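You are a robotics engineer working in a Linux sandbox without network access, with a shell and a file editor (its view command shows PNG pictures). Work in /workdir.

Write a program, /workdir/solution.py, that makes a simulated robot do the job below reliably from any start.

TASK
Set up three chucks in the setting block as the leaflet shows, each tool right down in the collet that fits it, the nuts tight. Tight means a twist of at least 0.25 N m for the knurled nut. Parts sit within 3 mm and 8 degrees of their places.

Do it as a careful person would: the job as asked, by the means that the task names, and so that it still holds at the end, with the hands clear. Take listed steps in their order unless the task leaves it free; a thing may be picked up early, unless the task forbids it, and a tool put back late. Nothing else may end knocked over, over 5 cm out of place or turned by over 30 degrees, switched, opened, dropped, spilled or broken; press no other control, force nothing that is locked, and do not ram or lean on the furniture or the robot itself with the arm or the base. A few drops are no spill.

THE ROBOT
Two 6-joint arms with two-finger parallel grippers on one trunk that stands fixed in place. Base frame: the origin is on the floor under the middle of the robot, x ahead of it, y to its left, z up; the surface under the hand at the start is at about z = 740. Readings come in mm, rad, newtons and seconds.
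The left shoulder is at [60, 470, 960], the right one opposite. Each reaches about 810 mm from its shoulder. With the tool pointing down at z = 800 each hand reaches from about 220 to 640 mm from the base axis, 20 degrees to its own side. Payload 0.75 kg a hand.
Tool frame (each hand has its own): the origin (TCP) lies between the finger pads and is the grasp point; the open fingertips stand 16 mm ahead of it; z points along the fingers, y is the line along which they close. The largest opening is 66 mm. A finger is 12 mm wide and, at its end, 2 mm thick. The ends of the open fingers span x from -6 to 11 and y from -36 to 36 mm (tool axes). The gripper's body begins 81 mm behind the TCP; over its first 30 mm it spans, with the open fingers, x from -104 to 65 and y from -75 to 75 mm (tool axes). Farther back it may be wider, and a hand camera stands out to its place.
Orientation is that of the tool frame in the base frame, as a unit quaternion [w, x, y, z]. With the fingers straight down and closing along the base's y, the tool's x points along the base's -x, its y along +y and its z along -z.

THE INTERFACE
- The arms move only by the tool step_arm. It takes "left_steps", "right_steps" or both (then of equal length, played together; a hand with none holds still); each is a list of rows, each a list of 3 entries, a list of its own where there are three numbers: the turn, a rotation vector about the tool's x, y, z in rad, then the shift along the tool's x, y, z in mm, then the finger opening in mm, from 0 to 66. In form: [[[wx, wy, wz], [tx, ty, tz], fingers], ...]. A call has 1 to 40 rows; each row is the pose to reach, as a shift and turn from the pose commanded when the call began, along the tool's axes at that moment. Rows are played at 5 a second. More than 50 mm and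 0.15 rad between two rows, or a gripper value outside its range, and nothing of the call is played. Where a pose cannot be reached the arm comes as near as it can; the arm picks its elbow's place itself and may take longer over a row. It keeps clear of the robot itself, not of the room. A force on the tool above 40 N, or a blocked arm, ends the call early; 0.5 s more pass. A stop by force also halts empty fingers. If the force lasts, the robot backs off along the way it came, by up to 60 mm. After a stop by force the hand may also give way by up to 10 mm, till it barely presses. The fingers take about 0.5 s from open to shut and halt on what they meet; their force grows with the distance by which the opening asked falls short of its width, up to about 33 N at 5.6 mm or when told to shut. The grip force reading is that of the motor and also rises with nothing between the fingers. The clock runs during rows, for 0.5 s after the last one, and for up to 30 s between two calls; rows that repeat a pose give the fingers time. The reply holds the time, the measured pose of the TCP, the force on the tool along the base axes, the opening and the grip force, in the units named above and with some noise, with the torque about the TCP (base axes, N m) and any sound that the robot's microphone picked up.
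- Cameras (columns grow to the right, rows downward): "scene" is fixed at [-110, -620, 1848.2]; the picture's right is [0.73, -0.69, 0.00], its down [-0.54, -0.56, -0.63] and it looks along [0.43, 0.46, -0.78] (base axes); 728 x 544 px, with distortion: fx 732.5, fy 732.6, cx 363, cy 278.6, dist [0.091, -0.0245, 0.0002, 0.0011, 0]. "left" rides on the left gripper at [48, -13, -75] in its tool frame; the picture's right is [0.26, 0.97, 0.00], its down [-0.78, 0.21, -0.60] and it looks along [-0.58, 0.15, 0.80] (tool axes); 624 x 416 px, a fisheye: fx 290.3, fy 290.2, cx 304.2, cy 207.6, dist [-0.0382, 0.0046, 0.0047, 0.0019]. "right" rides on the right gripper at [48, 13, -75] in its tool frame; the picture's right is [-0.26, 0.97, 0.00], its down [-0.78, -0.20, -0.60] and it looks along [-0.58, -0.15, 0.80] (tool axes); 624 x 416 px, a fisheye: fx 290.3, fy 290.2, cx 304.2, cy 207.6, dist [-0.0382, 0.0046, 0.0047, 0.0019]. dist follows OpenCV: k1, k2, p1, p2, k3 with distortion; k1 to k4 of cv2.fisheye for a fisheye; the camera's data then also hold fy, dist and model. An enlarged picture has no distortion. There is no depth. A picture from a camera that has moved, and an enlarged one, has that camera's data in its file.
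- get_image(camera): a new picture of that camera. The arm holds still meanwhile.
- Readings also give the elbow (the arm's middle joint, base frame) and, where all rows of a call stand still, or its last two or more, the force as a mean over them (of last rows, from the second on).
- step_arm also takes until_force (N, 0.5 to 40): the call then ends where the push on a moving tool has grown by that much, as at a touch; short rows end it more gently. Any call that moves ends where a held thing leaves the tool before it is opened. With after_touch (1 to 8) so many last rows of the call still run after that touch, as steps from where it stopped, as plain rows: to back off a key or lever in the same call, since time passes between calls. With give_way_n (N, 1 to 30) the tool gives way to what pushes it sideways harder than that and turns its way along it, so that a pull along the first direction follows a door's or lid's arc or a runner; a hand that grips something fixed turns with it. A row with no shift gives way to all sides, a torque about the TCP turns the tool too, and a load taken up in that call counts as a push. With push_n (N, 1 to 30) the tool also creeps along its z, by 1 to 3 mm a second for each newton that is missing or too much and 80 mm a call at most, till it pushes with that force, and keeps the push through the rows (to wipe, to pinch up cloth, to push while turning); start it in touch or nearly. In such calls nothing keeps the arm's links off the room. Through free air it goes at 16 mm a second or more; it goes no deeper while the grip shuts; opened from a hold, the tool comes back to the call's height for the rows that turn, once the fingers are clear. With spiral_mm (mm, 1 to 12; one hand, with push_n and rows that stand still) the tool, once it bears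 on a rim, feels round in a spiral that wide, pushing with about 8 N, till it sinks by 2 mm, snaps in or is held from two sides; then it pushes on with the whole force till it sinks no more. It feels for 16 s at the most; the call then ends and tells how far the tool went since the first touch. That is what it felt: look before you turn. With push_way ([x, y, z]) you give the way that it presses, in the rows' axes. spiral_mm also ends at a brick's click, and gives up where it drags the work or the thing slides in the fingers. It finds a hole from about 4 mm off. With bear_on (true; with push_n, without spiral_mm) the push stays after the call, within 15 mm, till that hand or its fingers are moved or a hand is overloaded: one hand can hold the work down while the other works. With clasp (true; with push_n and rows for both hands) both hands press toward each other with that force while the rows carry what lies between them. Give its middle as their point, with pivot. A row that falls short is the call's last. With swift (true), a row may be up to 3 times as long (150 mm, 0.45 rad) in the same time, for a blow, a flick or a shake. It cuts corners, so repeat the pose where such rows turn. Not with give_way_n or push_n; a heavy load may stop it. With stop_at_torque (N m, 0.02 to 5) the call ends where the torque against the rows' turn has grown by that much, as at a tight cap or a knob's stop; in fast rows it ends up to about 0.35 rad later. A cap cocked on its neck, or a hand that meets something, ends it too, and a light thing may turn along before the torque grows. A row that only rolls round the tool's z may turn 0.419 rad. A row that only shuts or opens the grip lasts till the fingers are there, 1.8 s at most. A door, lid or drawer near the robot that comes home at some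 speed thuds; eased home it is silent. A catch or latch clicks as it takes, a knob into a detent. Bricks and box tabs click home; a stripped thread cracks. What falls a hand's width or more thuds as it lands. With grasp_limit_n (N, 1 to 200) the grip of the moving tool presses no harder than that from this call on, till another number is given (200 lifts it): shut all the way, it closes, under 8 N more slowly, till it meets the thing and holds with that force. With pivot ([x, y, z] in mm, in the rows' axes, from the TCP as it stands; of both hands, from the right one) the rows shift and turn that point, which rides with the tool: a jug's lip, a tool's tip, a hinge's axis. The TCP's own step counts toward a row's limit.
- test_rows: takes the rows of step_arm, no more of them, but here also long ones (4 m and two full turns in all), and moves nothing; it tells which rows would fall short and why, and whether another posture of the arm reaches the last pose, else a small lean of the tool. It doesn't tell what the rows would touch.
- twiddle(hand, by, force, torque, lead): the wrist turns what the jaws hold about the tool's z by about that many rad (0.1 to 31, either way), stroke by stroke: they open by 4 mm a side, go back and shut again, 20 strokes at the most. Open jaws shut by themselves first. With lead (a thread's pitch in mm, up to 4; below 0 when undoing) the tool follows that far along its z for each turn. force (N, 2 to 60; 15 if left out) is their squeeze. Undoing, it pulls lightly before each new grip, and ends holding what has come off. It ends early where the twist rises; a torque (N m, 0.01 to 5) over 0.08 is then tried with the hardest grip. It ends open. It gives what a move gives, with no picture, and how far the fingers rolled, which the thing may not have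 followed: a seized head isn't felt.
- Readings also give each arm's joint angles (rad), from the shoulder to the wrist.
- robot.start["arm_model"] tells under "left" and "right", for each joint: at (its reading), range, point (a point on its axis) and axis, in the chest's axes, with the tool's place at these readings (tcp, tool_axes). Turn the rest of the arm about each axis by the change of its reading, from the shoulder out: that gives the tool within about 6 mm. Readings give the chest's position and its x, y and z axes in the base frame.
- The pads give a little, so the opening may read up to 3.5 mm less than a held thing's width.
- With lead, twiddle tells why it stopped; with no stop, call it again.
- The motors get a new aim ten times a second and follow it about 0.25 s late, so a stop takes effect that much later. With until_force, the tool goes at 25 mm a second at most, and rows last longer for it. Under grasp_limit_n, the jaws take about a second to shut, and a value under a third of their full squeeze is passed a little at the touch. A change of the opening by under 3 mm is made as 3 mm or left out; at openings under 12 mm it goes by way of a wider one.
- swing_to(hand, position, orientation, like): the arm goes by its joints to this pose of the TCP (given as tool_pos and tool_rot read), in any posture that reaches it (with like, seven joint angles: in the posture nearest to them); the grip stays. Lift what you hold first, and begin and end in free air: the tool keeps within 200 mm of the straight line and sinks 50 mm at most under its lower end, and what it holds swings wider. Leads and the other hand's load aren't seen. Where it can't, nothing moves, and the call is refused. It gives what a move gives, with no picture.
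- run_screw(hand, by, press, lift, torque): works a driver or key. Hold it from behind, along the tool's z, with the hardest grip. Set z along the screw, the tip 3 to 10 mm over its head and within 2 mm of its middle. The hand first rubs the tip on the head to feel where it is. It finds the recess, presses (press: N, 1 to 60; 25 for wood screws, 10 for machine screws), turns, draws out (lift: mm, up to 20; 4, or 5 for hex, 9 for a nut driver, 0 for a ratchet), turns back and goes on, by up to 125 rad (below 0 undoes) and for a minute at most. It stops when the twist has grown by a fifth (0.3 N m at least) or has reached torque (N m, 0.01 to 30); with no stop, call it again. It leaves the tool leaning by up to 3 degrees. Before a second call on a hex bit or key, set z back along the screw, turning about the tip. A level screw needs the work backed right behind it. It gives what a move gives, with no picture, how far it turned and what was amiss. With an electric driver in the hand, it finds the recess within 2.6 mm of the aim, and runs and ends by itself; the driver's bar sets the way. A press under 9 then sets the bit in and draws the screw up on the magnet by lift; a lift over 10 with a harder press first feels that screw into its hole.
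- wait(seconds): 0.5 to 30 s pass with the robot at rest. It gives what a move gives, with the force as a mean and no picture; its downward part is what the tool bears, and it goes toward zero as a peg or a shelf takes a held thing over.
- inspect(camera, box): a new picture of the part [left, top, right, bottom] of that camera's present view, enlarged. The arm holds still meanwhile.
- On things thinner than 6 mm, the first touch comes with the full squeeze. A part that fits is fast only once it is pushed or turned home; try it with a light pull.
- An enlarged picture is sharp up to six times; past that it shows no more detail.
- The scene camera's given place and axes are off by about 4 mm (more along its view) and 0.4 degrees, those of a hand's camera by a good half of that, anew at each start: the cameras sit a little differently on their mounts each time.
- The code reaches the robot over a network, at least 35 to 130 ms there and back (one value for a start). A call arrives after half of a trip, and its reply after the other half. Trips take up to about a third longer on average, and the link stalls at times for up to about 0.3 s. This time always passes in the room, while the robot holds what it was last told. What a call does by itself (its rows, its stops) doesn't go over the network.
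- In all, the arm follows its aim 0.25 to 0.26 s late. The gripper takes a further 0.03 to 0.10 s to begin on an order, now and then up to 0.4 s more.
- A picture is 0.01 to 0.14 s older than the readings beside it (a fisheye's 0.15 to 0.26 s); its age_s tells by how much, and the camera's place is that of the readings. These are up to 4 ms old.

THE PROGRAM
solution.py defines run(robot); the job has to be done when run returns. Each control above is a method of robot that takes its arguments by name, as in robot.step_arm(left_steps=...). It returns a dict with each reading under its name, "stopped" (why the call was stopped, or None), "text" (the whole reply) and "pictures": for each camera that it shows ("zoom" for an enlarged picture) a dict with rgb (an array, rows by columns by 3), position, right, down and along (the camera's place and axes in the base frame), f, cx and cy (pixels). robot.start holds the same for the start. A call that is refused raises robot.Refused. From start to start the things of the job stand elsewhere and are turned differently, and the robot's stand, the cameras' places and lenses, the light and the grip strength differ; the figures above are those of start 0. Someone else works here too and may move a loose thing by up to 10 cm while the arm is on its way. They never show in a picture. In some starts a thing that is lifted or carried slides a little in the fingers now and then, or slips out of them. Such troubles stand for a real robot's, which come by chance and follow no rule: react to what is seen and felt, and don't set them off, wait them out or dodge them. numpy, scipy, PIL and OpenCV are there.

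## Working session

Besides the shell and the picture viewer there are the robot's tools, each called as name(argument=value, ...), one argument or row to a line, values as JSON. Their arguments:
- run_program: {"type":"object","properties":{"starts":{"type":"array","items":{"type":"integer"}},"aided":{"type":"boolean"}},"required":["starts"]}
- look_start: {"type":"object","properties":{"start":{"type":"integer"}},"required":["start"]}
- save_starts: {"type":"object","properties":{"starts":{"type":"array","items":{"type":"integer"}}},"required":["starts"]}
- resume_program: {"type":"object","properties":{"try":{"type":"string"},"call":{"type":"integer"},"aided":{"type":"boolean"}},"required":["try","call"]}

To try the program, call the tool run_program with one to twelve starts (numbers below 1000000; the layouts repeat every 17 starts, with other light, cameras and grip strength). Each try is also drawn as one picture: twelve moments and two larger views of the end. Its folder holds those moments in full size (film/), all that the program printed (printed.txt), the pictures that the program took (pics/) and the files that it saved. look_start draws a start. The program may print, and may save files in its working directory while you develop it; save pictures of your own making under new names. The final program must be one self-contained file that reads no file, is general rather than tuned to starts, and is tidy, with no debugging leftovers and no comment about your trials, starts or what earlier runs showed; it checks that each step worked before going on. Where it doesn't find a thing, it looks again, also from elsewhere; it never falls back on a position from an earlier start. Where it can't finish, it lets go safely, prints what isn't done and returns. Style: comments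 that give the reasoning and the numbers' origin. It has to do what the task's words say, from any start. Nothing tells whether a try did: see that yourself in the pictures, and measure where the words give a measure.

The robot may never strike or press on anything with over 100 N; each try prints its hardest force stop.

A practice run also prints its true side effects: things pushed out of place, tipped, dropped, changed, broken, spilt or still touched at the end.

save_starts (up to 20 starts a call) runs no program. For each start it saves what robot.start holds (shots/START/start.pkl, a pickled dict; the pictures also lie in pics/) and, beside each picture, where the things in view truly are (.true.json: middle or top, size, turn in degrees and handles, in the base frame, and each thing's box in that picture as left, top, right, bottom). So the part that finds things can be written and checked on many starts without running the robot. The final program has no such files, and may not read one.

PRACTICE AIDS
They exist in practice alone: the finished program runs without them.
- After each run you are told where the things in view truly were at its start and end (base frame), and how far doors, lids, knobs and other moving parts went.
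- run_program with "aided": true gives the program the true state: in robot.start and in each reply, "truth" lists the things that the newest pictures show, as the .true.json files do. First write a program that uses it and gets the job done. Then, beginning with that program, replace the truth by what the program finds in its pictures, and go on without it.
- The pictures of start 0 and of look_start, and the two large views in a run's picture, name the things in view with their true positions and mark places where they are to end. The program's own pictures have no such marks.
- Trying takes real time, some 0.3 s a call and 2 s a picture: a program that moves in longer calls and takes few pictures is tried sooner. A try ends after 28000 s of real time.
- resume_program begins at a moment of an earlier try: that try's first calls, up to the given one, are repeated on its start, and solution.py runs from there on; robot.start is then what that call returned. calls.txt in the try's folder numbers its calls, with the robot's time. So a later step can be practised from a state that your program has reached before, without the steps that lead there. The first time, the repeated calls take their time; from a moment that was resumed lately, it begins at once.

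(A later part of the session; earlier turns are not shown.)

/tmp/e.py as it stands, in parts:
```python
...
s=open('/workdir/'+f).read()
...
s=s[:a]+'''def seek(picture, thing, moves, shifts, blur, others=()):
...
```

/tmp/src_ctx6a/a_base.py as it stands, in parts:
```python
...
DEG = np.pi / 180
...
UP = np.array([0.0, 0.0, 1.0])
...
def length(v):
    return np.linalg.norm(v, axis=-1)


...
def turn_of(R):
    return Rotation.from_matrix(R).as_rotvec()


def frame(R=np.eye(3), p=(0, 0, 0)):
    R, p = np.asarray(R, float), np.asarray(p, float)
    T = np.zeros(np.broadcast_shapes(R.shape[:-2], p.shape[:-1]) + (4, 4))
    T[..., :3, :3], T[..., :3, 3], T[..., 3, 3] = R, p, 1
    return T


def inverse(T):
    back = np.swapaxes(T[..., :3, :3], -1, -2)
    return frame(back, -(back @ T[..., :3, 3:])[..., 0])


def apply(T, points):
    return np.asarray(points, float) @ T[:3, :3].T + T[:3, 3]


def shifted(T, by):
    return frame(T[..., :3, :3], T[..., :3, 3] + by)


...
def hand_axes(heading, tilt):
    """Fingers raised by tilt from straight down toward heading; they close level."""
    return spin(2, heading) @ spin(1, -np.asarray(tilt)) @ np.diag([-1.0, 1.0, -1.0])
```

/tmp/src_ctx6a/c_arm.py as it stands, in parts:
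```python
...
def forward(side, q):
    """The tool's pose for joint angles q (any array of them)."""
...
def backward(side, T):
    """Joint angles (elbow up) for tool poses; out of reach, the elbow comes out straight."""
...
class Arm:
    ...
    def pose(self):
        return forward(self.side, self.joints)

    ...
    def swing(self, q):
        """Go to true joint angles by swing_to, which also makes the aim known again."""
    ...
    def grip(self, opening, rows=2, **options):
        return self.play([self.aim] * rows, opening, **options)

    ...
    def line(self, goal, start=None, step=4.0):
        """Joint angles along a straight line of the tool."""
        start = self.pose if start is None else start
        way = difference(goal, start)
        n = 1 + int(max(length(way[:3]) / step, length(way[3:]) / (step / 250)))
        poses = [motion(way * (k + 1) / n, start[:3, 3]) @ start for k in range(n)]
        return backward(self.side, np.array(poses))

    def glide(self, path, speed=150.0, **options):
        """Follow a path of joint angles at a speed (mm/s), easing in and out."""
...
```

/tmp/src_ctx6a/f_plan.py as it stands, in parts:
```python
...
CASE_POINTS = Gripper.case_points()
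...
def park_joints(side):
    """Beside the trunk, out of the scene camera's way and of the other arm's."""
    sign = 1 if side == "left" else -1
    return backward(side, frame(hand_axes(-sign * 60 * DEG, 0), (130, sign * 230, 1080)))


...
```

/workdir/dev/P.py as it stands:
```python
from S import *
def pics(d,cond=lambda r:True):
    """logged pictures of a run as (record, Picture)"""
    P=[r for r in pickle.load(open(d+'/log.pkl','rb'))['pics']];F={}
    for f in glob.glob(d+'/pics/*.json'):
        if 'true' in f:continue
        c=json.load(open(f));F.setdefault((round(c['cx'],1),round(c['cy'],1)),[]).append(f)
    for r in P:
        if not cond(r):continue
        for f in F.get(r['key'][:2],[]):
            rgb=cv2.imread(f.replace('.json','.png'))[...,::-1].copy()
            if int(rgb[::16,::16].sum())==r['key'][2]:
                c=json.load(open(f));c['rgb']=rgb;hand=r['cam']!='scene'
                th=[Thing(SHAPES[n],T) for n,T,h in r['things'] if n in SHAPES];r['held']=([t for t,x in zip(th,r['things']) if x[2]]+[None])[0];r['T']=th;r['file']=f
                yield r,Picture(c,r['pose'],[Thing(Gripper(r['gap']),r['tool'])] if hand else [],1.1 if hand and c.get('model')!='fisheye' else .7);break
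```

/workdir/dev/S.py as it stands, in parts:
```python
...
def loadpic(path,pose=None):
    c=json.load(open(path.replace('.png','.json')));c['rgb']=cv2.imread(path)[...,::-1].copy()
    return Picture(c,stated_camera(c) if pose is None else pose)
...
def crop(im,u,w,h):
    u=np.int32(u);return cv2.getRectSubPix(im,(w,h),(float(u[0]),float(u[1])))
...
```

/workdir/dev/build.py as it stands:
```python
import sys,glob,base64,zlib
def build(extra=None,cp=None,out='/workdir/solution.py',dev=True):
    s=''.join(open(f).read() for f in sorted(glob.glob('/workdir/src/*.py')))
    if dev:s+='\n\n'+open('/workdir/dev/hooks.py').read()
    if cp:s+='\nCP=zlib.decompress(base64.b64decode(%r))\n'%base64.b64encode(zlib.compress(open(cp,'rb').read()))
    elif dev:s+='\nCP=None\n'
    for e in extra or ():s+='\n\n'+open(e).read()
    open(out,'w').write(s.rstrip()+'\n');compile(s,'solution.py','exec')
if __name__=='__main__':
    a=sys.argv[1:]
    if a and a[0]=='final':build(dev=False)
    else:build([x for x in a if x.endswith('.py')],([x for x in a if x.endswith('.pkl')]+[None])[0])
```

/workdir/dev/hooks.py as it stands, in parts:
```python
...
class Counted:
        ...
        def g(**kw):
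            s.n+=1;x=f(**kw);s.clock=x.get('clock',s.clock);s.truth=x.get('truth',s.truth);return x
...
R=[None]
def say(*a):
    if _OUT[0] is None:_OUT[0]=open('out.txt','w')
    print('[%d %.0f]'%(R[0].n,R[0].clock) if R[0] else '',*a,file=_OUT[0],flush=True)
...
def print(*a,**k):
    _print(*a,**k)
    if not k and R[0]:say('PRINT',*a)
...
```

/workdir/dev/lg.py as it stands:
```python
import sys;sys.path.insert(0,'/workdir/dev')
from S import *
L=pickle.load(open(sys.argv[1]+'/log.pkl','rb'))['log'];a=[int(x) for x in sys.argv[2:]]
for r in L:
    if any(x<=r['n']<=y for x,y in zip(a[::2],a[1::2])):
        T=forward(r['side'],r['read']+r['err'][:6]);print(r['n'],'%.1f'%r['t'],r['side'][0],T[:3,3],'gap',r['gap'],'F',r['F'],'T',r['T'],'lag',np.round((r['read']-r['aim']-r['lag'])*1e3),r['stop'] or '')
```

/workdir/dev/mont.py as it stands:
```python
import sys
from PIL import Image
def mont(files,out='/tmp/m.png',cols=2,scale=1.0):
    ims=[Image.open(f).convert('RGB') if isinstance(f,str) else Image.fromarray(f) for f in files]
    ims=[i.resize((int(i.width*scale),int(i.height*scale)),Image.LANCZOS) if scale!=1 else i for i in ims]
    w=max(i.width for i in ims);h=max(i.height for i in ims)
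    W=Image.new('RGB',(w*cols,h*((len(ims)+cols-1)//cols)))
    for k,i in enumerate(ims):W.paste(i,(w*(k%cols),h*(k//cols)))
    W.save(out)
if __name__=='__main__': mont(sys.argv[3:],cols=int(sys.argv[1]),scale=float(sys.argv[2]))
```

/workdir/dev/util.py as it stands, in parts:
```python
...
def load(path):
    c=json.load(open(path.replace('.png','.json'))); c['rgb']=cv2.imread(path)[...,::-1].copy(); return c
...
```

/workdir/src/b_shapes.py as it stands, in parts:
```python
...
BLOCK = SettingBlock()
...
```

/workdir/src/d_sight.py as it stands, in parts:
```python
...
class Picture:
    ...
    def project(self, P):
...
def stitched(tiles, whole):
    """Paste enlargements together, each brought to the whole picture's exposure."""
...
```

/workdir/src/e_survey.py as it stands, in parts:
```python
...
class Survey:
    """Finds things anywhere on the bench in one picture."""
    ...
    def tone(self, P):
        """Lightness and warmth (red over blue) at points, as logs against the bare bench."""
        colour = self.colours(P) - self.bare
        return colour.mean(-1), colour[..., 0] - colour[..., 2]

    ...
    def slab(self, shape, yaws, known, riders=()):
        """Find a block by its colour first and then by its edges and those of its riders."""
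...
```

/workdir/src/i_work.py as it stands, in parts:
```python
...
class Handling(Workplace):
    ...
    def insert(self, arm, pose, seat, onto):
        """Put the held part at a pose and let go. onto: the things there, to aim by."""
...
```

View /workdir/runs/032_start34/film.png

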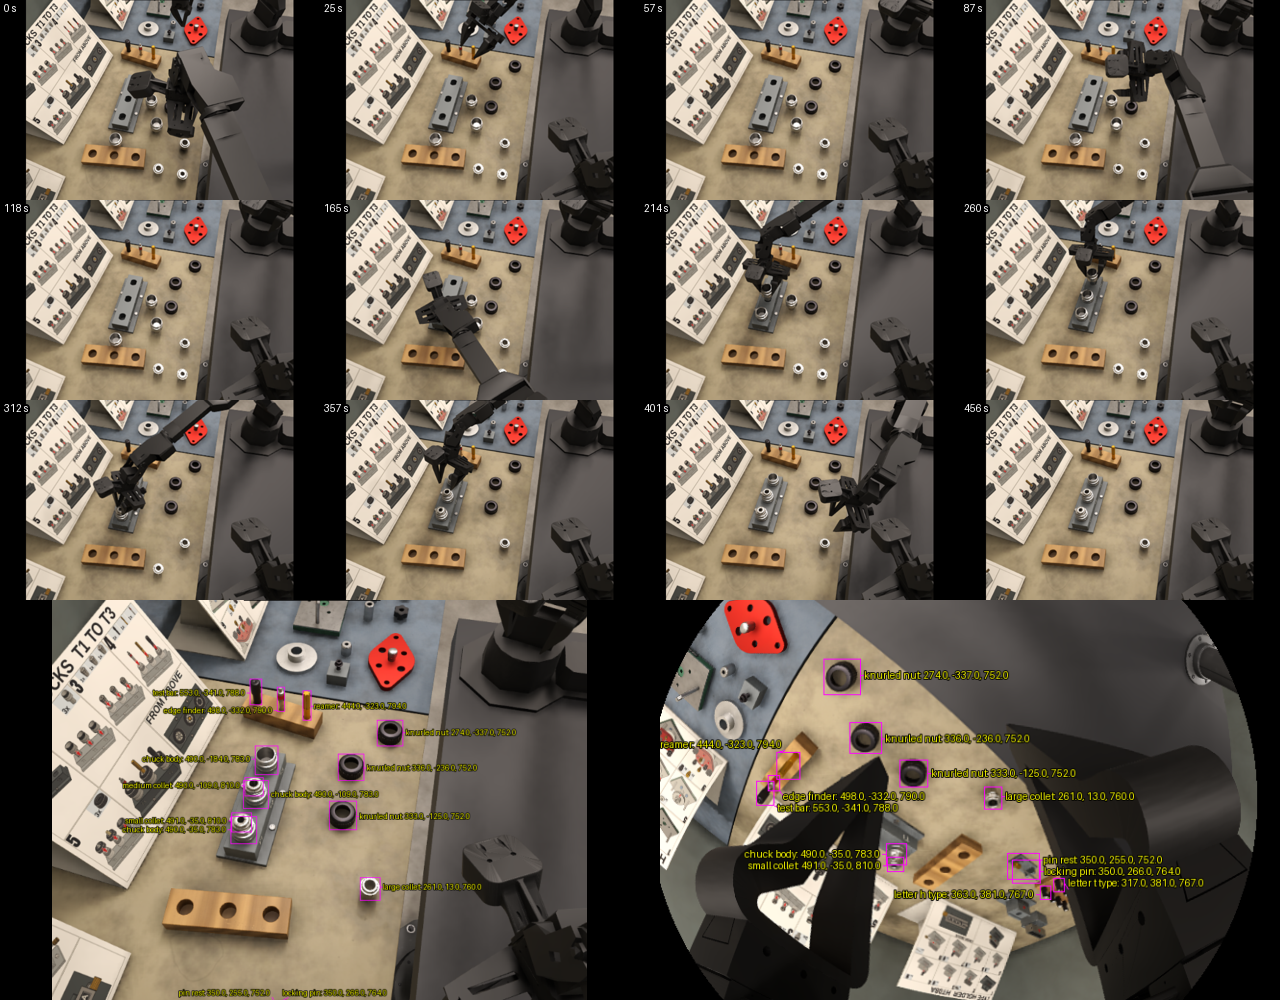

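```bash
cd /workdir; python3 dev/lg.py runs/032_start34 232 250; python3 - <<'EOF'
import sys;sys.path.insert(0,'dev')
from S import *
L=pickle.load(open('runs/032_start34/log.pkl','rb'))['log']
for r in L:
    if r['n'] in (232,234,236,241,247,249):
        T=forward(r['side'],r['read']);P=apply(T,CASE_POINTS);print(r['n'],r['read'],r['aim'],'z',T[:3,2],'x',T[:3,0]);Q=P[P[:,0]<230];print('  minx',P[P[:,0].argmin()],'lowest near',Q[Q[:,2].argmin()] if len(Q) else '')
EOF
grep -n "236\|249" runs/032_start34/calls.txt | head -5 | cut -c1-300
```

```text
232 362.8 r [259.9   16.73 822.07] gap 48.2 F [-0.3 -3.4  1.4] T [-0.04  0.01 -0.04] lag [-2.  0. -6.  8.  3.  0.] 
234 364.6 r [260.32  15.5  790.48] gap 48.2 F [-0.6 -1.1  1.2] T [-0.05  0.04 -0.01] lag [  1. -21.   1.   6.  22.  -5.] 
236 366.2 r [259.77  15.6  790.2 ] gap 48.2 F [-0.2 -0.4  0.5] T [-0.04  0.03  0.04] lag [  1. -19.  -0.   6.  21.  -5.] 
237 367.4 r [259.67  15.51 790.11] gap 48.2 F [ 0.1 -0.9  1.6] T [-0.02  0.05 -0.01] lag [  2. -18.   0.   6.  21.  -5.] 
238 368.9 r [260.04  17.99 788.6 ] gap 48.2 F [ 0.  -3.3  1.6] T [-0.04  0.01 -0.01] lag [  3. -28.   3.   5.  17.  -5.] 
239 369.9 r [260.12  18.88 788.61] gap 48.2 F [0.8 1.1 0.1] T [-0.02  0.02  0.  ] lag [  4. -35.  -2.   7.  23.  -4.] 
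240 371.2 r [259.49  17.15 786.64] gap 48.2 F [-0.3 -1.3  0.3] T [0.04 0.   0.03] lag [  6. -40.  -3.  10.  33.  -6.] 
241 372.6 r [260.08  18.15 788.61] gap 48.2 F [1.1 1.4 1. ] T [ 0.01 -0.03 -0.02] lag [  7. -50.  -4.   8.  38.  -5.] 
242 375.7 r [257.09  20.67 952.14] gap 48.2 F [-0.3  0.5 -1.3] T [ 0.03 -0.04 -0.01] lag [  6. -29. -58.   8.  66. -21.] 
244 379.5 r [255.55  22.65 852.06] gap 48.2 F [1.  1.1 0.9] T [-0.06 -0.01 -0.01] lag [ 13. -48. -25.   9.  47. -11.] 
246 381.5 r [256.49  22.5  852.26] gap 48.2 F [ 0.5 -0.2  0.7] T [-0.04  0.02  0.04] lag [ 13. -47. -21.   1.  44.  -1.] 
247 383.8 r [255.67  22.02 811.34] gap 48.2 F [-0.6  0.3  1.3] T [-0.05  0.03  0.  ] lag [ 14. -54.  -6.   4.  40.   2.] 
249 385.7 r [255.76  20.94 810.81] gap 48.2 F [-0.4 -0.6  1.2] T [-0.04  0.03 -0.05] lag [ 13. -54.  -5.   2.  41.  -1.] 
250 388.4 r [253.81  22.75 948.83] gap 48.2 F [-0.6 -0.2 -0.9] T [ 0.05  0.01 -0.01] lag [  5. -27. -49.   3.  58. -18.] 
232 [ 1.37  0.75  1.29 -0.57  1.12  1.69] [ 1.38  0.74  1.28 -0.57  1.12  1.7 ] z [ 0.48 -0.05 -0.88] x [-0.87  0.05 -0.48]
  minx [ 115.3     6.11 1018.6 ] lowest near [168.33  54.85 855.11]
234 [ 1.37  0.8   1.31 -0.59  1.06  1.73] [ 1.36  0.82  1.3  -0.6   1.04  1.74] z [ 0.48 -0.06 -0.87] x [-0.87  0.04 -0.48]
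  minx [115.15   5.71 986.72] lowest near [168.12  53.82 823.03]
236 [ 1.37  0.81  1.31 -0.59  1.06  1.73] [ 1.36  0.81  1.3  -0.6   1.04  1.74] z [ 0.48 -0.06 -0.87] x [-0.87  0.04 -0.49]
  minx [114.53   5.8  986.4 ] lowest near [167.53  53.87 822.7 ]
241 [ 1.37  0.81  1.31 -0.6   1.04  1.75] [ 1.36  0.85  1.31 -0.62  1.    1.76] z [ 0.49 -0.04 -0.87] x [-0.87  0.05 -0.49]
  minx [113.51   4.7  983.65] lowest near [167.39  56.03 821.23]
247 [ 1.38  0.77  1.3  -0.59  1.09  1.73] [ 1.36  0.81  1.3  -0.6   1.04  1.74] z [ 0.49 -0.03 -0.87] x [-0.87  0.05 -0.49]
  minx [ 108.15    7.42 1005.66] lowest near [163.08  59.57 843.86]
249 [ 1.38  0.77  1.3  -0.59  1.09  1.73] [ 1.36  0.81  1.31 -0.61  1.04  1.74] z [ 0.49 -0.04 -0.87] x [-0.87  0.05 -0.49]
  minx [ 108.1     6.77 1005.06] lowest near [163.1   58.44 843.13]
129:129 236.6 s step_arm
139:139 249.0 s step_arm
140:140 249.1 s inspect
236:236 366.2 s step_arm
249:249 385.7 s step_arm
```

```bash
cd /workdir; for s in 36 40; do grep "PRINT\|sweep\|turns\|checkpoint\|relay\|SEATED knur\|!!" runs/032_start$s/out.txt | grep -v torque | cut -c1-150; done; grep -A70 "sweep" runs/032_start36/out.txt | grep "stroke" | sed -n '1,200p' | awk 'NR>38 && NR<60' | cut -c1-120
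```

```text
[65 166] !! stopped in row 3 (left hand): the held thing left the tool; the commanded pose is now the measured one None
[65 166] PRINT T1: the chuck body slipped out of the fingers
[77 211] PRINT T1: the chuck body is not where it was
[96 267] relay 0.8130808580774951 [490. 250. 740.] -109.99999999999999 0.0
[145 338] checkpoint 00
[159 358] relay 15.227414924530244 [406.38  96.91 749.39] -150.83356652551535 72.71005522039871
[183 400] relay 0.5104281030796078 [ 450. -150.  740.] -75.00000000000003 0.0
[232 473] checkpoint 01
[242 493] relay 0.2972601183398367 [390.  70. 740.] 0.0 0.0
[287 559] checkpoint 02
[320 603] checkpoint 10
[347 638] checkpoint 11
[374 674] checkpoint 12
[414 723] checkpoint 20
[454 780] checkpoint 21
[488 817] checkpoint 22
[520 860] SEATED knurled nut [-0.06  0.17  0.1  -0.11  0.34 -0.  ] 36 40
[520 860] checkpoint 30
[520 860] sweep left 29.999999999999996 5.0 90.0
[587 1050] turns 3.291076087937106
[589 1051] SEATED knurled nut [-0.31  0.09  0.    0.07  0.23  0.  ] 35 42
[620 1095] SEATED knurled nut [-0.13 -0.07  0.05  0.18  0.14  0.  ] 34 40
[620 1095] checkpoint 31
[620 1095] sweep right 45.0 25.0 35.0
[839 1519] turns 4.519008719264104
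[840 1521] PRINT T2: the nut does not come tight
[841 1523] sweep right 45.0 25.0 35.0
[1088 1996] turns 4.40951619928569
[1090 1998] SEATED knurled nut [ 0.07 -0.41  0.9  -0.05 -0.27 -0.  ] 30 39
[1122 2036] SEATED knurled nut [-0.12  0.18  0.45 -0.5   0.69 -0.  ] 30 36
[1122 2036] checkpoint 32
[1122 2036] sweep right 29.999999999999996 85.0 90.0
[1189 2227] turns 3.346690347478085
[1191 2228] SEATED knurled nut [ 0.04 -0.2  -0.42 -0.19  0.01  0.  ] 28 37
[1193 2235] PRINT All three chucks are set up and tight.
[104 215] checkpoint 00
[115 227] relay 16.334781910867765 [408.9   15.58 750.11] -43.91179534534575 74.51843420721885
[142 273] relay 0.41235542729186503 [ 490. -290.  740.] 65.0 0.0
[142 273] PRINT T2: no free way for the right arm
[166 307] relay 0.5890927148452705 [ 450. -130.  740.] 100.0 0.0
[219 378] checkpoint 01
[256 416] checkpoint 02
[286 454] checkpoint 10
[317 492] checkpoint 11
[346 528] checkpoint 12
[389 572] checkpoint 20
[434 620] checkpoint 21
[469 656] checkpoint 22
[498 695] SEATED knurled nut [ 0.13  0.22  0.27  0.17 -0.2   0.  ] 34 42
[498 695] checkpoint 30
[498 695] sweep left 40.0 0.0 90.0
[565 894] turns 3.092679937902905
[567 895] SEATED knurled nut [-0.09  0.   -0.31  0.16 -0.48 -0.  ] 40 42
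[596 932] SEATED knurled nut [ 0.12  0.08  0.47 -0.02  0.13  0.  ] 26 40
[596 932] checkpoint 31
[596 932] sweep right 40.0 25.0 50.0
[703 1174] turns 3.207799585903078
[705 1175] SEATED knurled nut [ 0.29 -0.44 -0.09 -0.18  0.23 -0.  ] 31 39
[739 1216] SEATED knurled nut [ 0.06  0.22  0.12 -0.18  0.39 -0.  ] 33 35
[739 1216] checkpoint 32
[739 1216] sweep right 25.0 80.0 90.0
[802 1382] turns 3.1348607904487755
[804 1383] SEATED knurled nut [-0.32  0.02  0.18  0.    0.33 -0.  ] 27 37
[806 1388] PRINT All three chucks are set up and tight.
[719 1287] stroke 35 False [ 0.44 -0.29  0.04] 25.5 [-0.02, -0.1, 0.1]
[723 1294] stroke 35 False [ 1.14 -0.52  0.48] 25.1 [-0.05, 0.0, 0.07]
[727 1302] stroke 35 False [ 0.6  -0.62  0.31] 24.7 [0.0, 0.0, 0.11]
[731 1310] stroke 35 False [ 0.68 -0.4  -0.14] 24.9 [-0.03, -0.07, 0.09]
[735 1318] stroke 35 False [ 0.59 -0.25 -0.39] 24.9 [0.01, -0.07, 0.1]
[739 1326] stroke 35 False [ 0.9  -0.57  0.27] 24.6 [0.01, -0.03, 0.11]
[743 1334] stroke 35 False [ 0.01 -0.22 -0.17] 24.8 [0.03, -0.03, 0.1]
[747 1342] stroke 35 False [ 0.22 -0.14  0.03] 24.7 [-0.01, -0.05, 0.08]
[751 1350] stroke 35 False [ 1.19  0.08 -0.63] 24.5 [-0.08, 0.13, 0.44]
[755 1358] stroke 19 True [5.29 0.75 0.6 ] 22.9 [0.04, -0.05, -0.13]
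[760 1366] stroke 24 False [-0.47 -0.16 -1.74] 24.8 [0.02, -0.02, 0.53]
[764 1375] stroke 24 False [ 0.16 -0.16 -0.92] 25.0 [0.03, 0.0, 0.49]
[768 1383] stroke 25 False [ 0.4  -0.33 -0.74] 24.5 [-0.01, 0.02, 0.46]
[772 1391] stroke 24 False [ 0.41 -0.5  -0.62] 25.3 [-0.02, 0.0, 0.46]
[776 1399] stroke 25 False [ 0.76 -0.45 -0.49] 24.7 [-0.18, 0.14, 0.52]
[780 1407] stroke 25 False [ 0.26 -0.75 -0.63] 25.0 [-0.07, 0.04, 0.44]
[784 1415] stroke 25 False [ 0.59 -0.5   0.06] 25.3 [-0.02, 0.02, 0.5]
[788 1422] stroke 24 False [ 0.51 -0.57 -0.62] 24.7 [-0.06, -0.02, 0.43]
[792 1430] stroke 25 False [ 0.17 -0.34 -0.01] 25.3 [-0.08, 0.03, 0.48]
[796 1438] stroke 24 False [ 0.54 -0.61  0.06] 25.5 [-0.04, 0.0, 0.43]
[800 1445] stroke 24 False [ 1.19 -0.31 -1.01] 25.1 [-0.07, -0.08, 0.46]
```

```bash
cd /workdir; cat > dev/x14.py <<'EOF'
def main(job):
    r=R[0];arm=job.arms[0]
    for a in job.arms:a.swing(park_joints(a.side))
    def test(T,show=False):
        S=inverse(forward('right',arm.aim))@T
        x=r.test_rows(right_steps=[[turn_of(S[:3,:3]).tolist(),S[:3,3].tolist(),48.]])
        if show:say({k:v for k,v in x.items() if k!='pictures'})
        return x['text']
    arm.swing(backward('right',frame(hand_axes(0,0),(260,-50,950))));arm.grip(48)
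    test(frame(hand_axes(0,0),(260,-50,900)),True)
    test(frame(hand_axes(0,0),(100,-50,780)),True)
    for x in (60,140,170,190,210,230,250,270):
        say('down',x,test(frame(hand_axes(0,0),(x,-50,745)))[:260])
    for x in (60,120,140,160,170,180,190,200):
        say('down rev',x,test(frame(hand_axes(80*DEG,0),(x,-50,745)))[:260])
    for x in (240,250,260,270,280,290,300):
        say('tilt',x,test(frame(hand_axes(-6*DEG,29*DEG),(x,15,760)))[:260])
    T=frame(hand_axes(-6*DEG,29*DEG),(260,15,850));arm.swing(backward('right',T))
    arm.glide(arm.line(shifted(T,-80*UP)),speed=60);say(arm.reply['text'],arm.reply.keys(),arm.pose[:3,3])
    arm.glide(arm.line(T),speed=60);say(arm.reply['text'],arm.pose[:3,3])
EOF
python3 dev/build.py dev/x14.py
```

```text
(no output)
```

run_program(
  starts=[35],
)

```text
start 35: the program ran to its end; ended at 14 s after 32 calls; force stops 0; side effects: none; picture: runs/033_start35/film.png
truly, at the start (base frame, mm): chuck body middle [481.0, -145.0, 773.0], turned -8.0 degrees; small collet middle [439.0, 70.0, 760.0], turned -79.0 degrees; edge finder middle [507.0, -313.0, 790.0], turned -115.0 degrees; chuck body middle [539.0, 196.0, 773.0], turned -88.0 degrees; medium collet middle [368.0, 52.0, 760.0], turned 75.0 degrees; reamer middle [457.0, -290.0, 794.0], turned -115.0 degrees; chuck body middle [620.0, 207.0, 773.0], turned -138.0 degrees; large collet middle [482.0, -81.0, 760.0], turned 17.0 degrees; test bar middle [556.0, -337.0, 788.0], turned -115.0 degrees; knurled nut middle [411.0, -117.0, 752.0], turned 4.0 degrees; knurled nut middle [369.0, -232.0, 752.0], turned 63.0 degrees; knurled nut middle [373.0, -339.0, 752.0], turned -54.0 degrees; tool block middle [507.0, -313.0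, 757.0], turned -115.0 degrees; locking pin middle [450.0, 266.0, 764.0], turned -90.0 degrees; pin rest middle [450.0, 255.0, 752.0], turned -90.0 degrees; chuck block middle [575.0, 82.0, 755.0], turned -90.0 degrees
truly, at the end (base frame, mm): chuck body middle [481.0, -145.0, 773.0], turned -8.0 degrees; small collet middle [439.0, 70.0, 760.0], turned -79.0 degrees; edge finder middle [507.0, -313.0, 790.0], turned -115.0 degrees; chuck body middle [539.0, 196.0, 773.0], turned -88.0 degrees; medium collet middle [368.0, 52.0, 760.0], turned 75.0 degrees; reamer middle [457.0, -290.0, 794.0], turned -115.0 degrees; chuck body middle [620.0, 207.0, 773.0], turned -138.0 degrees; large collet middle [482.0, -81.0, 760.0], turned 17.0 degrees; test bar middle [556.0, -337.0, 788.0], turned -115.0 degrees; knurled nut middle [411.0, -117.0, 752.0], turned 4.0 degrees; knurled nut middle [369.0, -232.0, 752.0], turned 63.0 degrees; knurled nut middle [373.0, -339.0, 752.0], turned -54.0 degrees; locking pin middle [450.0, 266.0, 764.0], turned -90.0 degrees; pin rest middle [450.0, 255.0, 752.0], turned -90.0 degrees; chuck block middle [575.0, 82.0, 755.0], turned -90.0 degrees; letter t type middle [417.0, 381.0, 767.0], turned -90.0 degrees
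```

```bash
cd /workdir; cat runs/033_start35/out.txt | cut -c1-900
```

```text
[5 6] {'stopped': None, 'text': 'every row is in reach', 'every row is in reach': ''}
[6 6] {'stopped': None, 'text': "right hand would fall short: row 1 (row 1: the arm would meet the robot's body; short by 100.0 mm and 0.017 rad; no clear posture reaches the last pose from here)", 'right hand would fall short': "row 1 (row 1: the arm would meet the robot's body; short by 100.0 mm and 0.017 rad; no clear posture reaches the last pose from here)"}
[7 6] down 60 right hand would fall short: row 1 (row 1: the arm would meet the robot's body; short by 151.0 mm and 0.017 rad; no clear posture reaches the last pose from here)
[8 6] down 140 right hand would fall short: row 1 (row 1: the arm would meet the robot's body; short by 102.0 mm and 0.017 rad; no clear posture reaches the last pose from here)
[9 6] down 170 right hand would fall short: row 1 (row 1: the arm would meet the robot's body; short by 65.0 mm and 0.0 rad; no clear posture reaches the last pose from here)
[10 6] down 190 right hand would fall short: row 1 (row 1: the arm would meet the robot's body; short by 47.0 mm and 0.0 rad; no clear posture reaches the last pose from here)
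[11 6] down 210 right hand would fall short: row 1 (row 1: the arm would meet the robot's body; short by 24.0 mm and 0.0 rad; no clear posture reaches the last pose from here; it does with the tool turned by [-0.367, 0.367, 0.0] rad about the base axes)
[12 6] down 230 right hand would fall short: row 1 (row 1: the arm would meet the robot's body; short by 21.0 mm and 0.0 rad; no clear posture reaches the last pose from here; it does with the tool turned by [-0.192, 0.192, 0.0] rad about the base axes)
[13 6] down 250 every row is in reach
[14 6] down 270 every row is in reach
[15 6] down rev 60 right hand would fall short: row 1 (row 1: the arm would meet the robot's body; short by 151.0 mm and 0.716 rad; no clear posture reaches the last pose from here)
[16 6] down rev 120 right hand would fall short: row 1 (row 1: the arm would meet the robot's body; short by 131.0 mm and 0.716 rad; no clear posture reaches the last pose from here)
[17 6] down rev 140 right hand would fall short: row 1 (row 1: the arm would meet the robot's body; short by 123.0 mm and 0.698 rad; no clear posture reaches the last pose from here)
[18 6] down rev 160 right hand would fall short: row 1 (row 1: the arm would meet the robot's body; short by 106.0 mm and 0.628 rad; no clear posture reaches the last pose from here)
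[19 6] down rev 170 right hand would fall short: row 1 (row 1: the arm would meet the robot's body; short by 98.0 mm and 0.593 rad; no clear posture reaches the last pose from here)
[20 6] down rev 180 right hand would fall short: row 1 (row 1: the arm would meet the robot's body; short by 90.0 mm and 0.541 rad; no clear posture reaches the last pose from here)
[21 6] down rev 190 right hand would fall short: row 1 (row 1: the arm would meet the robot's body; short by 82.0 mm and 0.506 rad; no clear posture reaches the last pose from here)
[22 6] down rev 200 right hand would fall short: row 1 (row 1: the arm would meet the robot's body; short by 73.0 mm and 0.454 rad; no clear posture reaches the last pose from here)
[23 6] tilt 240 right hand would fall short: row 1 (row 1: the arm would meet the robot's body; short by 38.0 mm and 0.087 rad; no clear posture reaches the last pose from here; it does with the tool turned by [0.052, 0.524, 0.0] rad about the base axes)
[24 6] tilt 250 right hand would fall short: row 1 (row 1: the arm would meet the robot's body; short by 38.0 mm and 0.087 rad; no clear posture reaches the last pose from here; it does with the tool turned by [0.052, 0.524, 0.0] rad about the base axes)
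[25 6] tilt 260 right hand would fall short: row 1 (row 1: the arm would meet the robot's body; short by 34.0 mm and 0.087 rad; no clear posture reaches the last pose from here; it does with the tool turned by [0.035, 0.262, 0.0] rad about the base axes)
[26 6] tilt 270 right hand would fall short: row 1 (row 1: the arm would meet the robot's body; short by 30.0 mm and 0.07 rad; no clear posture reaches the last pose from here; it does with the tool turned by [-0.227, 0.017, -0.122] rad about the base axes)
[27 6] tilt 280 every row is in reach
[28 6] tilt 290 every row is in reach
[29 6] tilt 300 every row is in reach
[31 12] clock: 12.2
left_tool_pos: [130.1, 230.6, 1081.9]
left_tool_rot: [0.003, 0.498, 0.867, -0.001]
left_wrist_force: [0.8, -2.1, 1.3]
left_ft_torque: [0.0, 0.02, 0.05]
left_finger_gap: 65.9
left_finger_force: 0.2
left_joint angles: [1.288, -0.363, 0.0, 1.868, -0.003, 1.634, 0.243]
left_elbow: [46.0, 519.0, 1262.1]
right_tool_pos: [258.9, 16.0, 795.8]
right_tool_rot: [0.249, 0.049, 0.967, -0.011]
right_wrist_force: [-0.4, 0.6, 1.0]
right_ft_torque: [-0.06, 0.05, -0.04]
right_finger_gap: 48.0
right_finger_force: 0.0
right_joint angles: [1.367, 0.777, 0.0, 1.361, -0.593, 1.028, 1.785]
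right_elbow: [111.0, -221.9, 1132.1]
right hand out of reach, approached as far as the arm can: row 6 (row 6: the arm would meet the robot's body; short by 14.0 mm and 0.0 rad)
right joints allow a turn about the tool's z of: [0.524, 0.0]
chest position: [-0.0, -0.2, 960.2]
chest axes: [[1.0, 0.0, 0.0], [0.0, 1.0, 0.0], [0.0, 0.0, 1.0]] dict_keys(['stopped', 'text', 'clock', 'left_tool_pos', 'left_tool_rot', 'left_wrist_force', 'left_ft_torque', 'left_finger_gap', 'left_finger_force', 'left_joint angles', 'left_elbow', 'right_tool_pos', 'right_tool_rot', 'right_wrist_force', 'right_ft_torque', 'right_finger_gap', 'right_finger_force', 'right_joint angles', 'right_elbow', 'right hand out of reach, approached as far as the arm can', "right joints allow a turn about the tool's z of", 'chest position', 'chest axes', 'pictures']) [258.9   16.03 795.8 ]
[32 14] clock: 14.2
left_tool_pos: [130.0, 230.7, 1081.8]
left_tool_rot: [0.003, 0.499, 0.867, 0.0]
left_wrist_force: [0.2, -1.0, 1.2]
left_ft_torque: [0.04, 0.04, 0.03]
left_finger_gap: 65.9
left_finger_force: 0.0
left_joint angles: [1.288, -0.363, 0.0, 1.868, -0.003, 1.634, 0.243]
left_elbow: [46.0, 519.0, 1262.1]
right_tool_pos: [258.5, 14.6, 871.5]
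right_tool_rot: [0.247, 0.048, 0.968, -0.019]
right_wrist_force: [-0.6, -0.3, -1.6]
right_ft_torque: [0.06, -0.04, -0.03]
right_finger_gap: 48.0
right_finger_force: 0.0
right_joint angles: [1.365, 0.654, 0.0, 1.309, -0.541, 1.189, 1.674]
right_elbow: [107.0, -245.0, 1162.0]
right joints allow a turn about the tool's z of: [1.396, -4.712]
chest position: [-0.0, -0.2, 960.2]
chest axes: [[1.0, 0.0, 0.0], [0.0, 1.0, 0.0], [0.0, 0.0, 1.0]] [258.5   14.56 871.5 ]
[32 14] real 8.090089082717896
```

```bash
cd /workdir; cat > /tmp/t31.py <<'EOF'
import sys;sys.path.insert(0,'dev')
from S import *
p=loadpic('runs/032_start35/pics/003_scene.png');s=Survey(p);print(s.bare)
spots=s.spots(10.)+40*UP;w=s.tone(spots)[1];l=s.tone(spots)[0]
u=p.project(spots);im=cv2.resize(p.rgb,None,fx=2,fy=2)
for a,b in zip(u.reshape(-1,2),w.ravel()):
    if b<-.2:cv2.circle(im,tuple(np.int32(a*2)),2,(255,0,0),-1)
mont([im],cols=1,scale=1)
print(s.slab(BLOCK,np.arange(-12,13,2)*DEG,[]))
EOF
python3 /tmp/t31.py
```

```text
[-0.28 -0.35 -0.52]
None
```

View /tmp/m.png

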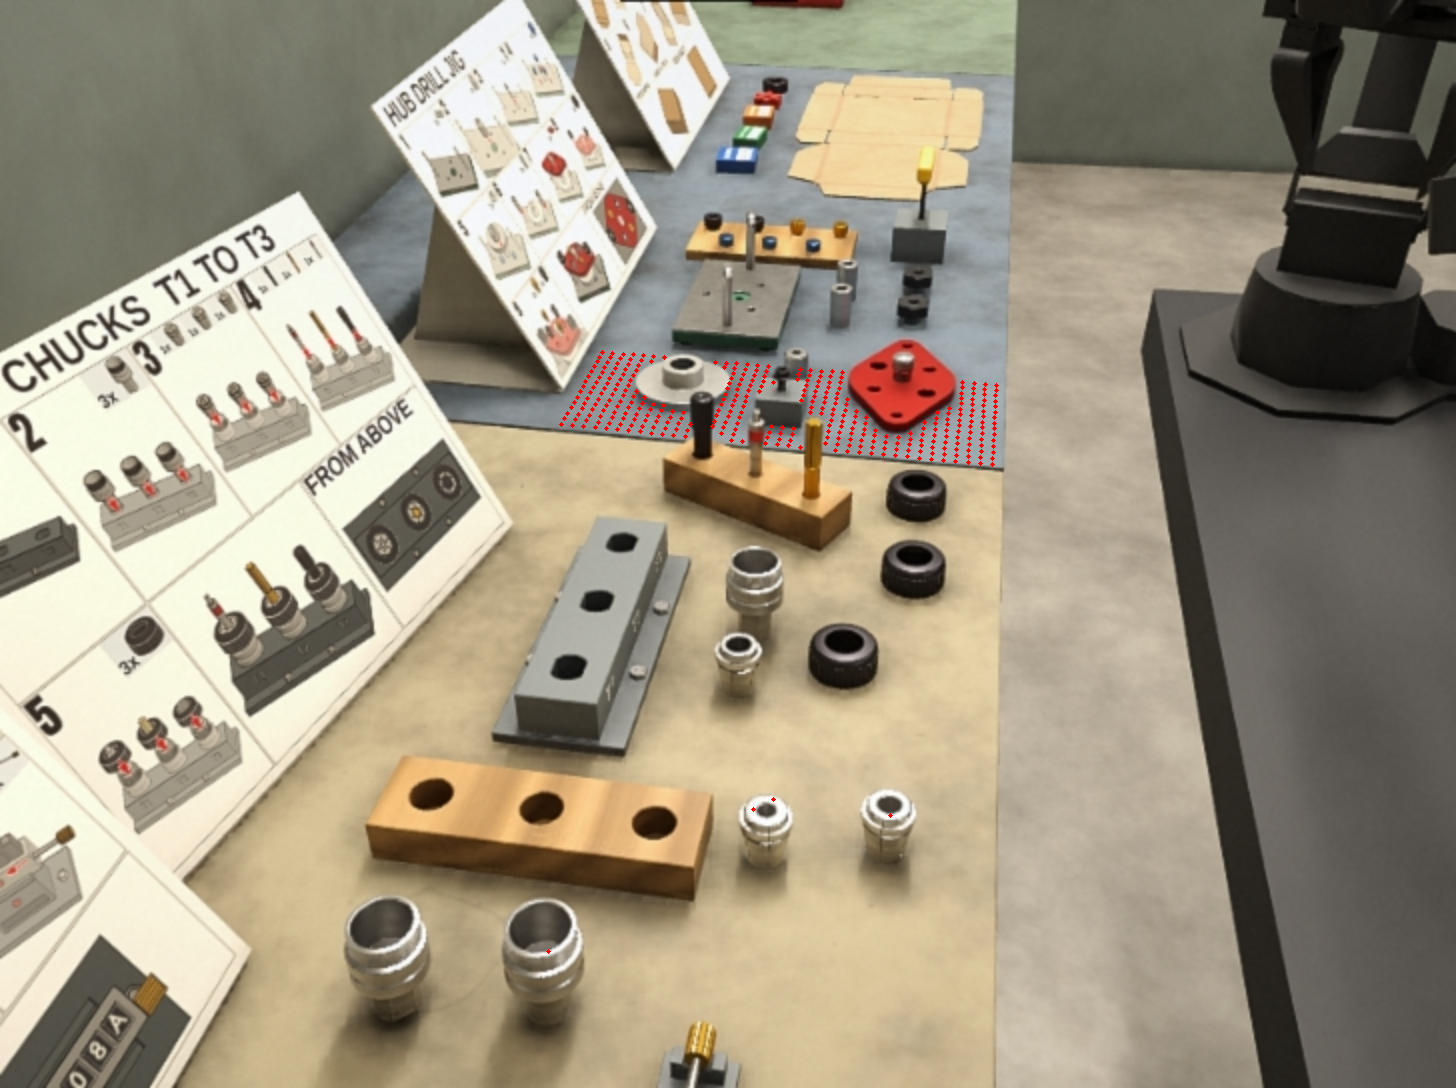

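```bash
cd /workdir; grep -v "lower" runs/032_start40/out.txt | sed -n '/checkpoint 00/,/checkpoint 01/p' | cut -c1-170 | head -28; echo; grep -v "lower" runs/032_start36/out.txt | sed -n '1,/checkpoint 00/p' | cut -c1-330 | head -22; python3 dev/lg.py runs/032_start36 60 66; cat dev/tsur.py; cat /tmp/t8.py
```

```text
[104 215] checkpoint 00
[105 215] grasp chuck body [631.59  69.77 760.89] left cost 12.1 tilt 105
[109 221] locate chuck body [ 0.3   2.11 -2.06] 81 102
[109 221] yaw 66 0.423 0.390
[111 223] locate chuck body [-0.18  0.15  0.36] 96 110
[111 223] yaw 66 0.404 0.348
[112 225] gap 40.9 33.2
[113 225] in hand chuck body True [ 0.2  0.5 -0.3  0.2 -0.   0. ] 50/102 [ 0.3  1.1 -0.4 -0.2  0.1 -0.4] 94/101 [ 0.3  1.1 -0.4 -0.2  0.1 -0.4] 94/101
[115 227] in hand chuck body False [ 0.1  0.   0.1 -0.  -0.   0. ] 91/101 [ 0.1  0.   0.1 -0.  -0.   0. ] 92/101 [ 0.1  0.   0.1 -0.  -0.   0. ] 92/101
[115 227] turn cost inf
[115 227] relay 16.334781910867765 [408.9   15.58 750.11] -43.91179534534575 74.51843420721885
[119 238] in hand chuck body False [-0.  -0.  -0.  -0.  -0.1 -0.2] 89/101 [-0.  -0.  -0.  -0.  -0.1 -0.2] 89/101 [-0.  -0.  -0.  -0.  -0.1 -0.2] 89/101
[133 253] grasp chuck body [391.88 -11.75 758.92] right cost 7.9 tilt 45
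[136 266] locate chuck body [ 0.96 -0.46  1.12] 98 114
[136 266] yaw 0 0.314 0.211
[138 269] locate chuck body [-0.31  0.23 -0.2 ] 102 109
[138 269] yaw 0 0.406 0.205
[139 271] gap 41.3 33.2
[140 271] in hand chuck body True [ 0.1  0.2  0.2 -0.1 -0.1  0. ] 36/101 [ 0.1  1.6  0.7 -0.2 -0.1  1. ] 94/100 [ 0.1  1.6  0.7 -0.2 -0.1  1. ] 94/100
[142 273] in hand chuck body False [ 0.1 -0.  -0.  -0.  -0.   0.3] 92/100 [ 0.  -0.   0.  -0.  -0.   0.3] 92/100 [ 0.1 -0.  -0.  -0.  -0.   0.3] 92/100
[142 273] turn cost 3.5864153066735587
[142 273] relay 0.41235542729186503 [ 490. -290.  740.] 65.0 0.0
[142 273] PRINT T2: no free way for the right arm
[157 296] grasp chuck body [395.   -10.44 759.97] right cost 4.5 tilt 55
[159 299] locate chuck body [0.1  1.1  0.01] 80 92
[159 299] yaw -6 0.356 0.303
[161 302] locate chuck body [0.16 0.32 0.57] 88 103
[161 302] yaw 0 0.331 0.219

[50 125] survey 660.0 [('setting ', 540.0, -11.0), ('tool blo', 543.0, -203.0), ('chuck bl', 525.0, 178.0), ('edge fin', 543.0, -203.0), ('reamer', 492.0, -221.0), ('test bar', 594.0, -183.0), ('knurled ', 386.0, -63.0), ('knurled ', 373.0, -151.0), ('knurled ', 325.0, 22.0), ('chuck bo', 601.0, 41.0), ('chuck bo', 597.0, 269.0)
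[53 125] bores [np.float64(4.65), np.float64(6.15), np.float64(7.9)]
[53 125] grasp chuck body [596.9  269.33 773.  ] left cost 0.4 tilt 30
[55 152] locate chuck body [ 2.49  1.62 -0.73] 108 120
[55 152] yaw 6 0.213 0.147
[55 152] grasp chuck body [599.45 270.96 772.29] left cost 0.5 tilt 30
[58 158] locate chuck body [-0.11  0.13  0.03] 110 124
[58 158] yaw 0 0.149 0.121
[60 160] locate chuck body [-0.07  0.07 -0.03] 106 114
[60 160] yaw 0 0.201 0.146
[61 162] gap 41.3 25.1
[62 162] in hand chuck body True [-0.5  1.  -0.3  0.3  0.1 -0. ] 71/105 [-0.4  1.  -0.4  0.2 -0.1  0.2] 91/104 [-0.4  1.  -0.4  0.2 -0.1  0.2] 91/104
[64 164] in hand chuck body False [ 0.1 -0.  -0.1 -0.  -0.   0. ] 86/104 [ 0.1 -0.1 -0.2 -0.1  0.1 -0.1] 88/104 [ 0.1 -0.1 -0.2 -0.1  0.1 -0.1] 88/104
[64 164] turn cost 0.29706237021703774
[65 166] !! stopped in row 3 (left hand): the held thing left the tool; the commanded pose is now the measured one None
[65 166] PRINT T1: the chuck body slipped out of the fingers
[72 174] survey 660.0 [('setting ', 540.0, -11.0), ('tool blo', 543.0, -203.0), ('chuck bl', 517.0, 154.0), ('edge fin', 543.0, -203.0), ('reamer', 491.0, -221.0), ('test bar', 594.0, -183.0), ('knurled ', 386.0, -63.0), ('knurled ', 373.0, -151.0), ('knurled ', 325.0, 22.0), ('chuck bo', 601.0, 41.0), ('chuck bo', 481.0, 262.0)
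[75 174] bores [np.float64(4.65), np.float64(7.65), np.float64(6.15)]
[75 174] grasp chuck body [480.54 262.2  773.  ] left cost 0.4 tilt 30
[77 211] locate chuck body [11.87  2.82  2.69] 10 119
[77 211] PRINT T1: the chuck body is not where it was
[83 219] survey 660.0 [('setting ', 540.0, -11.0), ('tool blo', 543.0, -203.0), ('chuck bl', 517.0, 154.0), ('edge fin', 543.0, -203.0), ('reamer', 492.0, -221.0), ('test bar', 594.0, -183.0), ('knurled ', 373.0, -151.0), ('knurled ', 386.0, -63.0), ('knurled ', 325.0, 22.0), ('chuck bo', 601.0, 41.0), ('small co', 458.0, 102.0)
61 161.6 l [600.21 272.   791.83] gap 41.3 F [-1.7  0.5  5.6] T [-0.12  0.   -0.02] lag [ 1.  3. -3.  5.  1. -5.] 
63 163.6 l [602.36 272.06 833.42] gap 41.3 F [ 1.  -0.1 -5.7] T [-0.05 -0.03  0.  ] lag [ 1.  2. -8.  8.  3. -9.] 
65 165.6 l [611.4  270.03 867.49] gap 0.0 F [ 0.7  0.1 -1.2] T [-0.03  0.02 -0.05] lag [-0.  0. -0. -0. -0.  0.] stopped in row 3 (left hand): the held thing left the tool; the commanded pose is now the measured one
66 167.4 l [610.71 271.05 916.78] gap 0.0 F [ 0.2  0.1 -2.3] T [ 0.   -0.04  0.01] lag [ 0.  5. -1.  7.  5. -2.] 
# offline survey test over saved mosaics
from P import *
def mosaic_of(d):
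    fs=sorted(glob.glob(d+'/pics/*zoom.json'));w=loadpic(d+'/pics/000_scene.png');J=[json.load(open(f)) for f in fs]
    T=[(f,j) for f,j in zip(fs,J) if length(np.array(j['position'])-w.eye)<1]
    groups=[]
    for f,j in T:
        n=int(f.split('/')[-1][:3])
        if groups and abs(groups[-1][-1][1]/j['f']-1)<.04 and n==groups[-1][-1][2]+1:groups[-1].append((f,j['f'],n))
        else:groups.append([(f,j['f'],n)])
    g=[g for g in groups if g[0][1]<3.9*w.focal[0]];g=max(g,key=len)
    return stitched([loadpic(f.replace('.json','.png')) for f,_,_ in g],w),w
def check(known,s):
    T=[t for t in truths(s) if t['name'] in SHAPES];msg=''
    for t in T:
        kind=lambda n:n.split()[-1] if 'collet' in n else n
        d=min([length(k.middle[:2]-t['centre'][:2]) for k in known if k and kind(k.shape.name)==kind(t['name'])]+[999])
        if d>22:msg+=' MISS %s %s'%(t['name'],t['centre'][:2])
    return msg
import sys;sys.path.insert(0,'dev')
from tsur import *
import S as SS
D=sorted(glob.glob('runs/013*')+glob.glob('runs/014*')+glob.glob('runs/020*')+glob.glob('runs/024*')+glob.glob('runs/029*'))[int(sys.argv[1])::2]
for d in D:
    t0=time.time();s=int(d.split('start')[1]);m,w=mosaic_of(d)
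    W=Workplace.__new__(Workplace);W.misses=[];W.overview=Survey(m);msg=[];SS.say=lambda *x:msg.append(x)
    W.block=Survey(loadpic(d+'/pics/003_scene.png')).slab(BLOCK,np.arange(-12,13,2)*DEG,[])
    W.complete(W.overview,[W.block]);K=W.bench.things
    print(d,len(K),'behind %.0f'%msg[0][1],[(t.shape.name,t.middle.round().tolist(),round(yaw_of(t.pose)/DEG)) for t in K if not t.upright],check(K,s),'%.0fs'%(time.time()-t0),flush=True)
```

```bash
cd /workdir; cat >> dev/tsur.py <<'EOF'
def mosaics_of(d):
    fs=sorted(glob.glob(d+'/pics/*zoom.json'),key=lambda f:int(f.split('/')[-1].split('_')[0]));w=loadpic(d+'/pics/000_scene.png');J=[json.load(open(f)) for f in fs]
    T=[(f,j) for f,j in zip(fs,J) if length(np.array(j['position'])-w.eye)<1];groups=[]
    for f,j in T:
        n=int(f.split('/')[-1].split('_')[0])
        if groups and abs(groups[-1][-1][1]/j['f']-1)<.04 and n==groups[-1][-1][2]+1:groups[-1].append((f,j['f'],n))
        else:groups.append([(f,j['f'],n)])
    pose=[r['pose'] for r in pickle.load(open(d+'/log.pkl','rb'))['pics'] if r['cam']=='scene'][-1];w.pose=pose
    G=[g for g in groups if g[0][1]<4.9*w.focal[0] and len(g)>=3];k=max(len(g) for g in G)
    return [(g[0][2],stitched([loadpic(f.replace('.json','.png'),pose) for f,_,_ in g],w)) for g in G if len(g)==k]
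EOF
python3 - <<'EOF'
import sys;sys.path.insert(0,'dev')
from tsur import *
M=mosaics_of('runs/032_start36');print([(n,m.size) for n,m in M])
ims=[]
for n,m in M[:3]:
    u=m.project([540,220,760]);ims.append(crop(m.rgb,u,620,560))
M=mosaics_of('runs/031_start31');print([(n,m.size) for n,m in M])
for n,m in M[:3]:
    u=m.project([480,-60,760]);ims.append(crop(m.rgb,u,620,560))
mont(ims,cols=3,scale=1)
EOF
grep "survey" runs/032_start36/out.txt | cut -c200-600 | head -3
```

```text
[(61, array([1388,  880])), (100, array([1388,  880]))]
[(62, array([1264,  827])), (216, array([1264,  827])), (235, array([1264,  827])), (254, array([1264,  827])), (269, array([1264,  827])), (283, array([1264,  827])), (297, array([1264,  827]))]
led ', 386.0, -63.0), ('knurled ', 373.0, -151.0), ('knurled ', 325.0, 22.0), ('chuck bo', 601.0, 41.0), ('chuck bo', 597.0, 269.0), ('chuck bo', 481.0, 262.0), ('small co', 458.0, 102.0), ('medium c', 330.0, 211.0), ('medium c', 437.0, 3.0)]
led ', 386.0, -63.0), ('knurled ', 373.0, -151.0), ('knurled ', 325.0, 22.0), ('chuck bo', 601.0, 41.0), ('chuck bo', 481.0, 262.0), ('small co', 458.0, 102.0), ('large co', 437.0, 3.0), ('medium c', 330.0, 211.0), ('chuck bo', 570.0, 221.0, 'lying')]
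led ', 373.0, -151.0), ('knurled ', 386.0, -63.0), ('knurled ', 325.0, 22.0), ('chuck bo', 601.0, 41.0), ('small co', 458.0, 102.0), ('medium c', 330.0, 211.0), ('large co', 437.0, 3.0), ('chuck bo', 555.0, 291.0, 'lying'), ('chuck bo', 570.0, 221.0, 'lying')]
```

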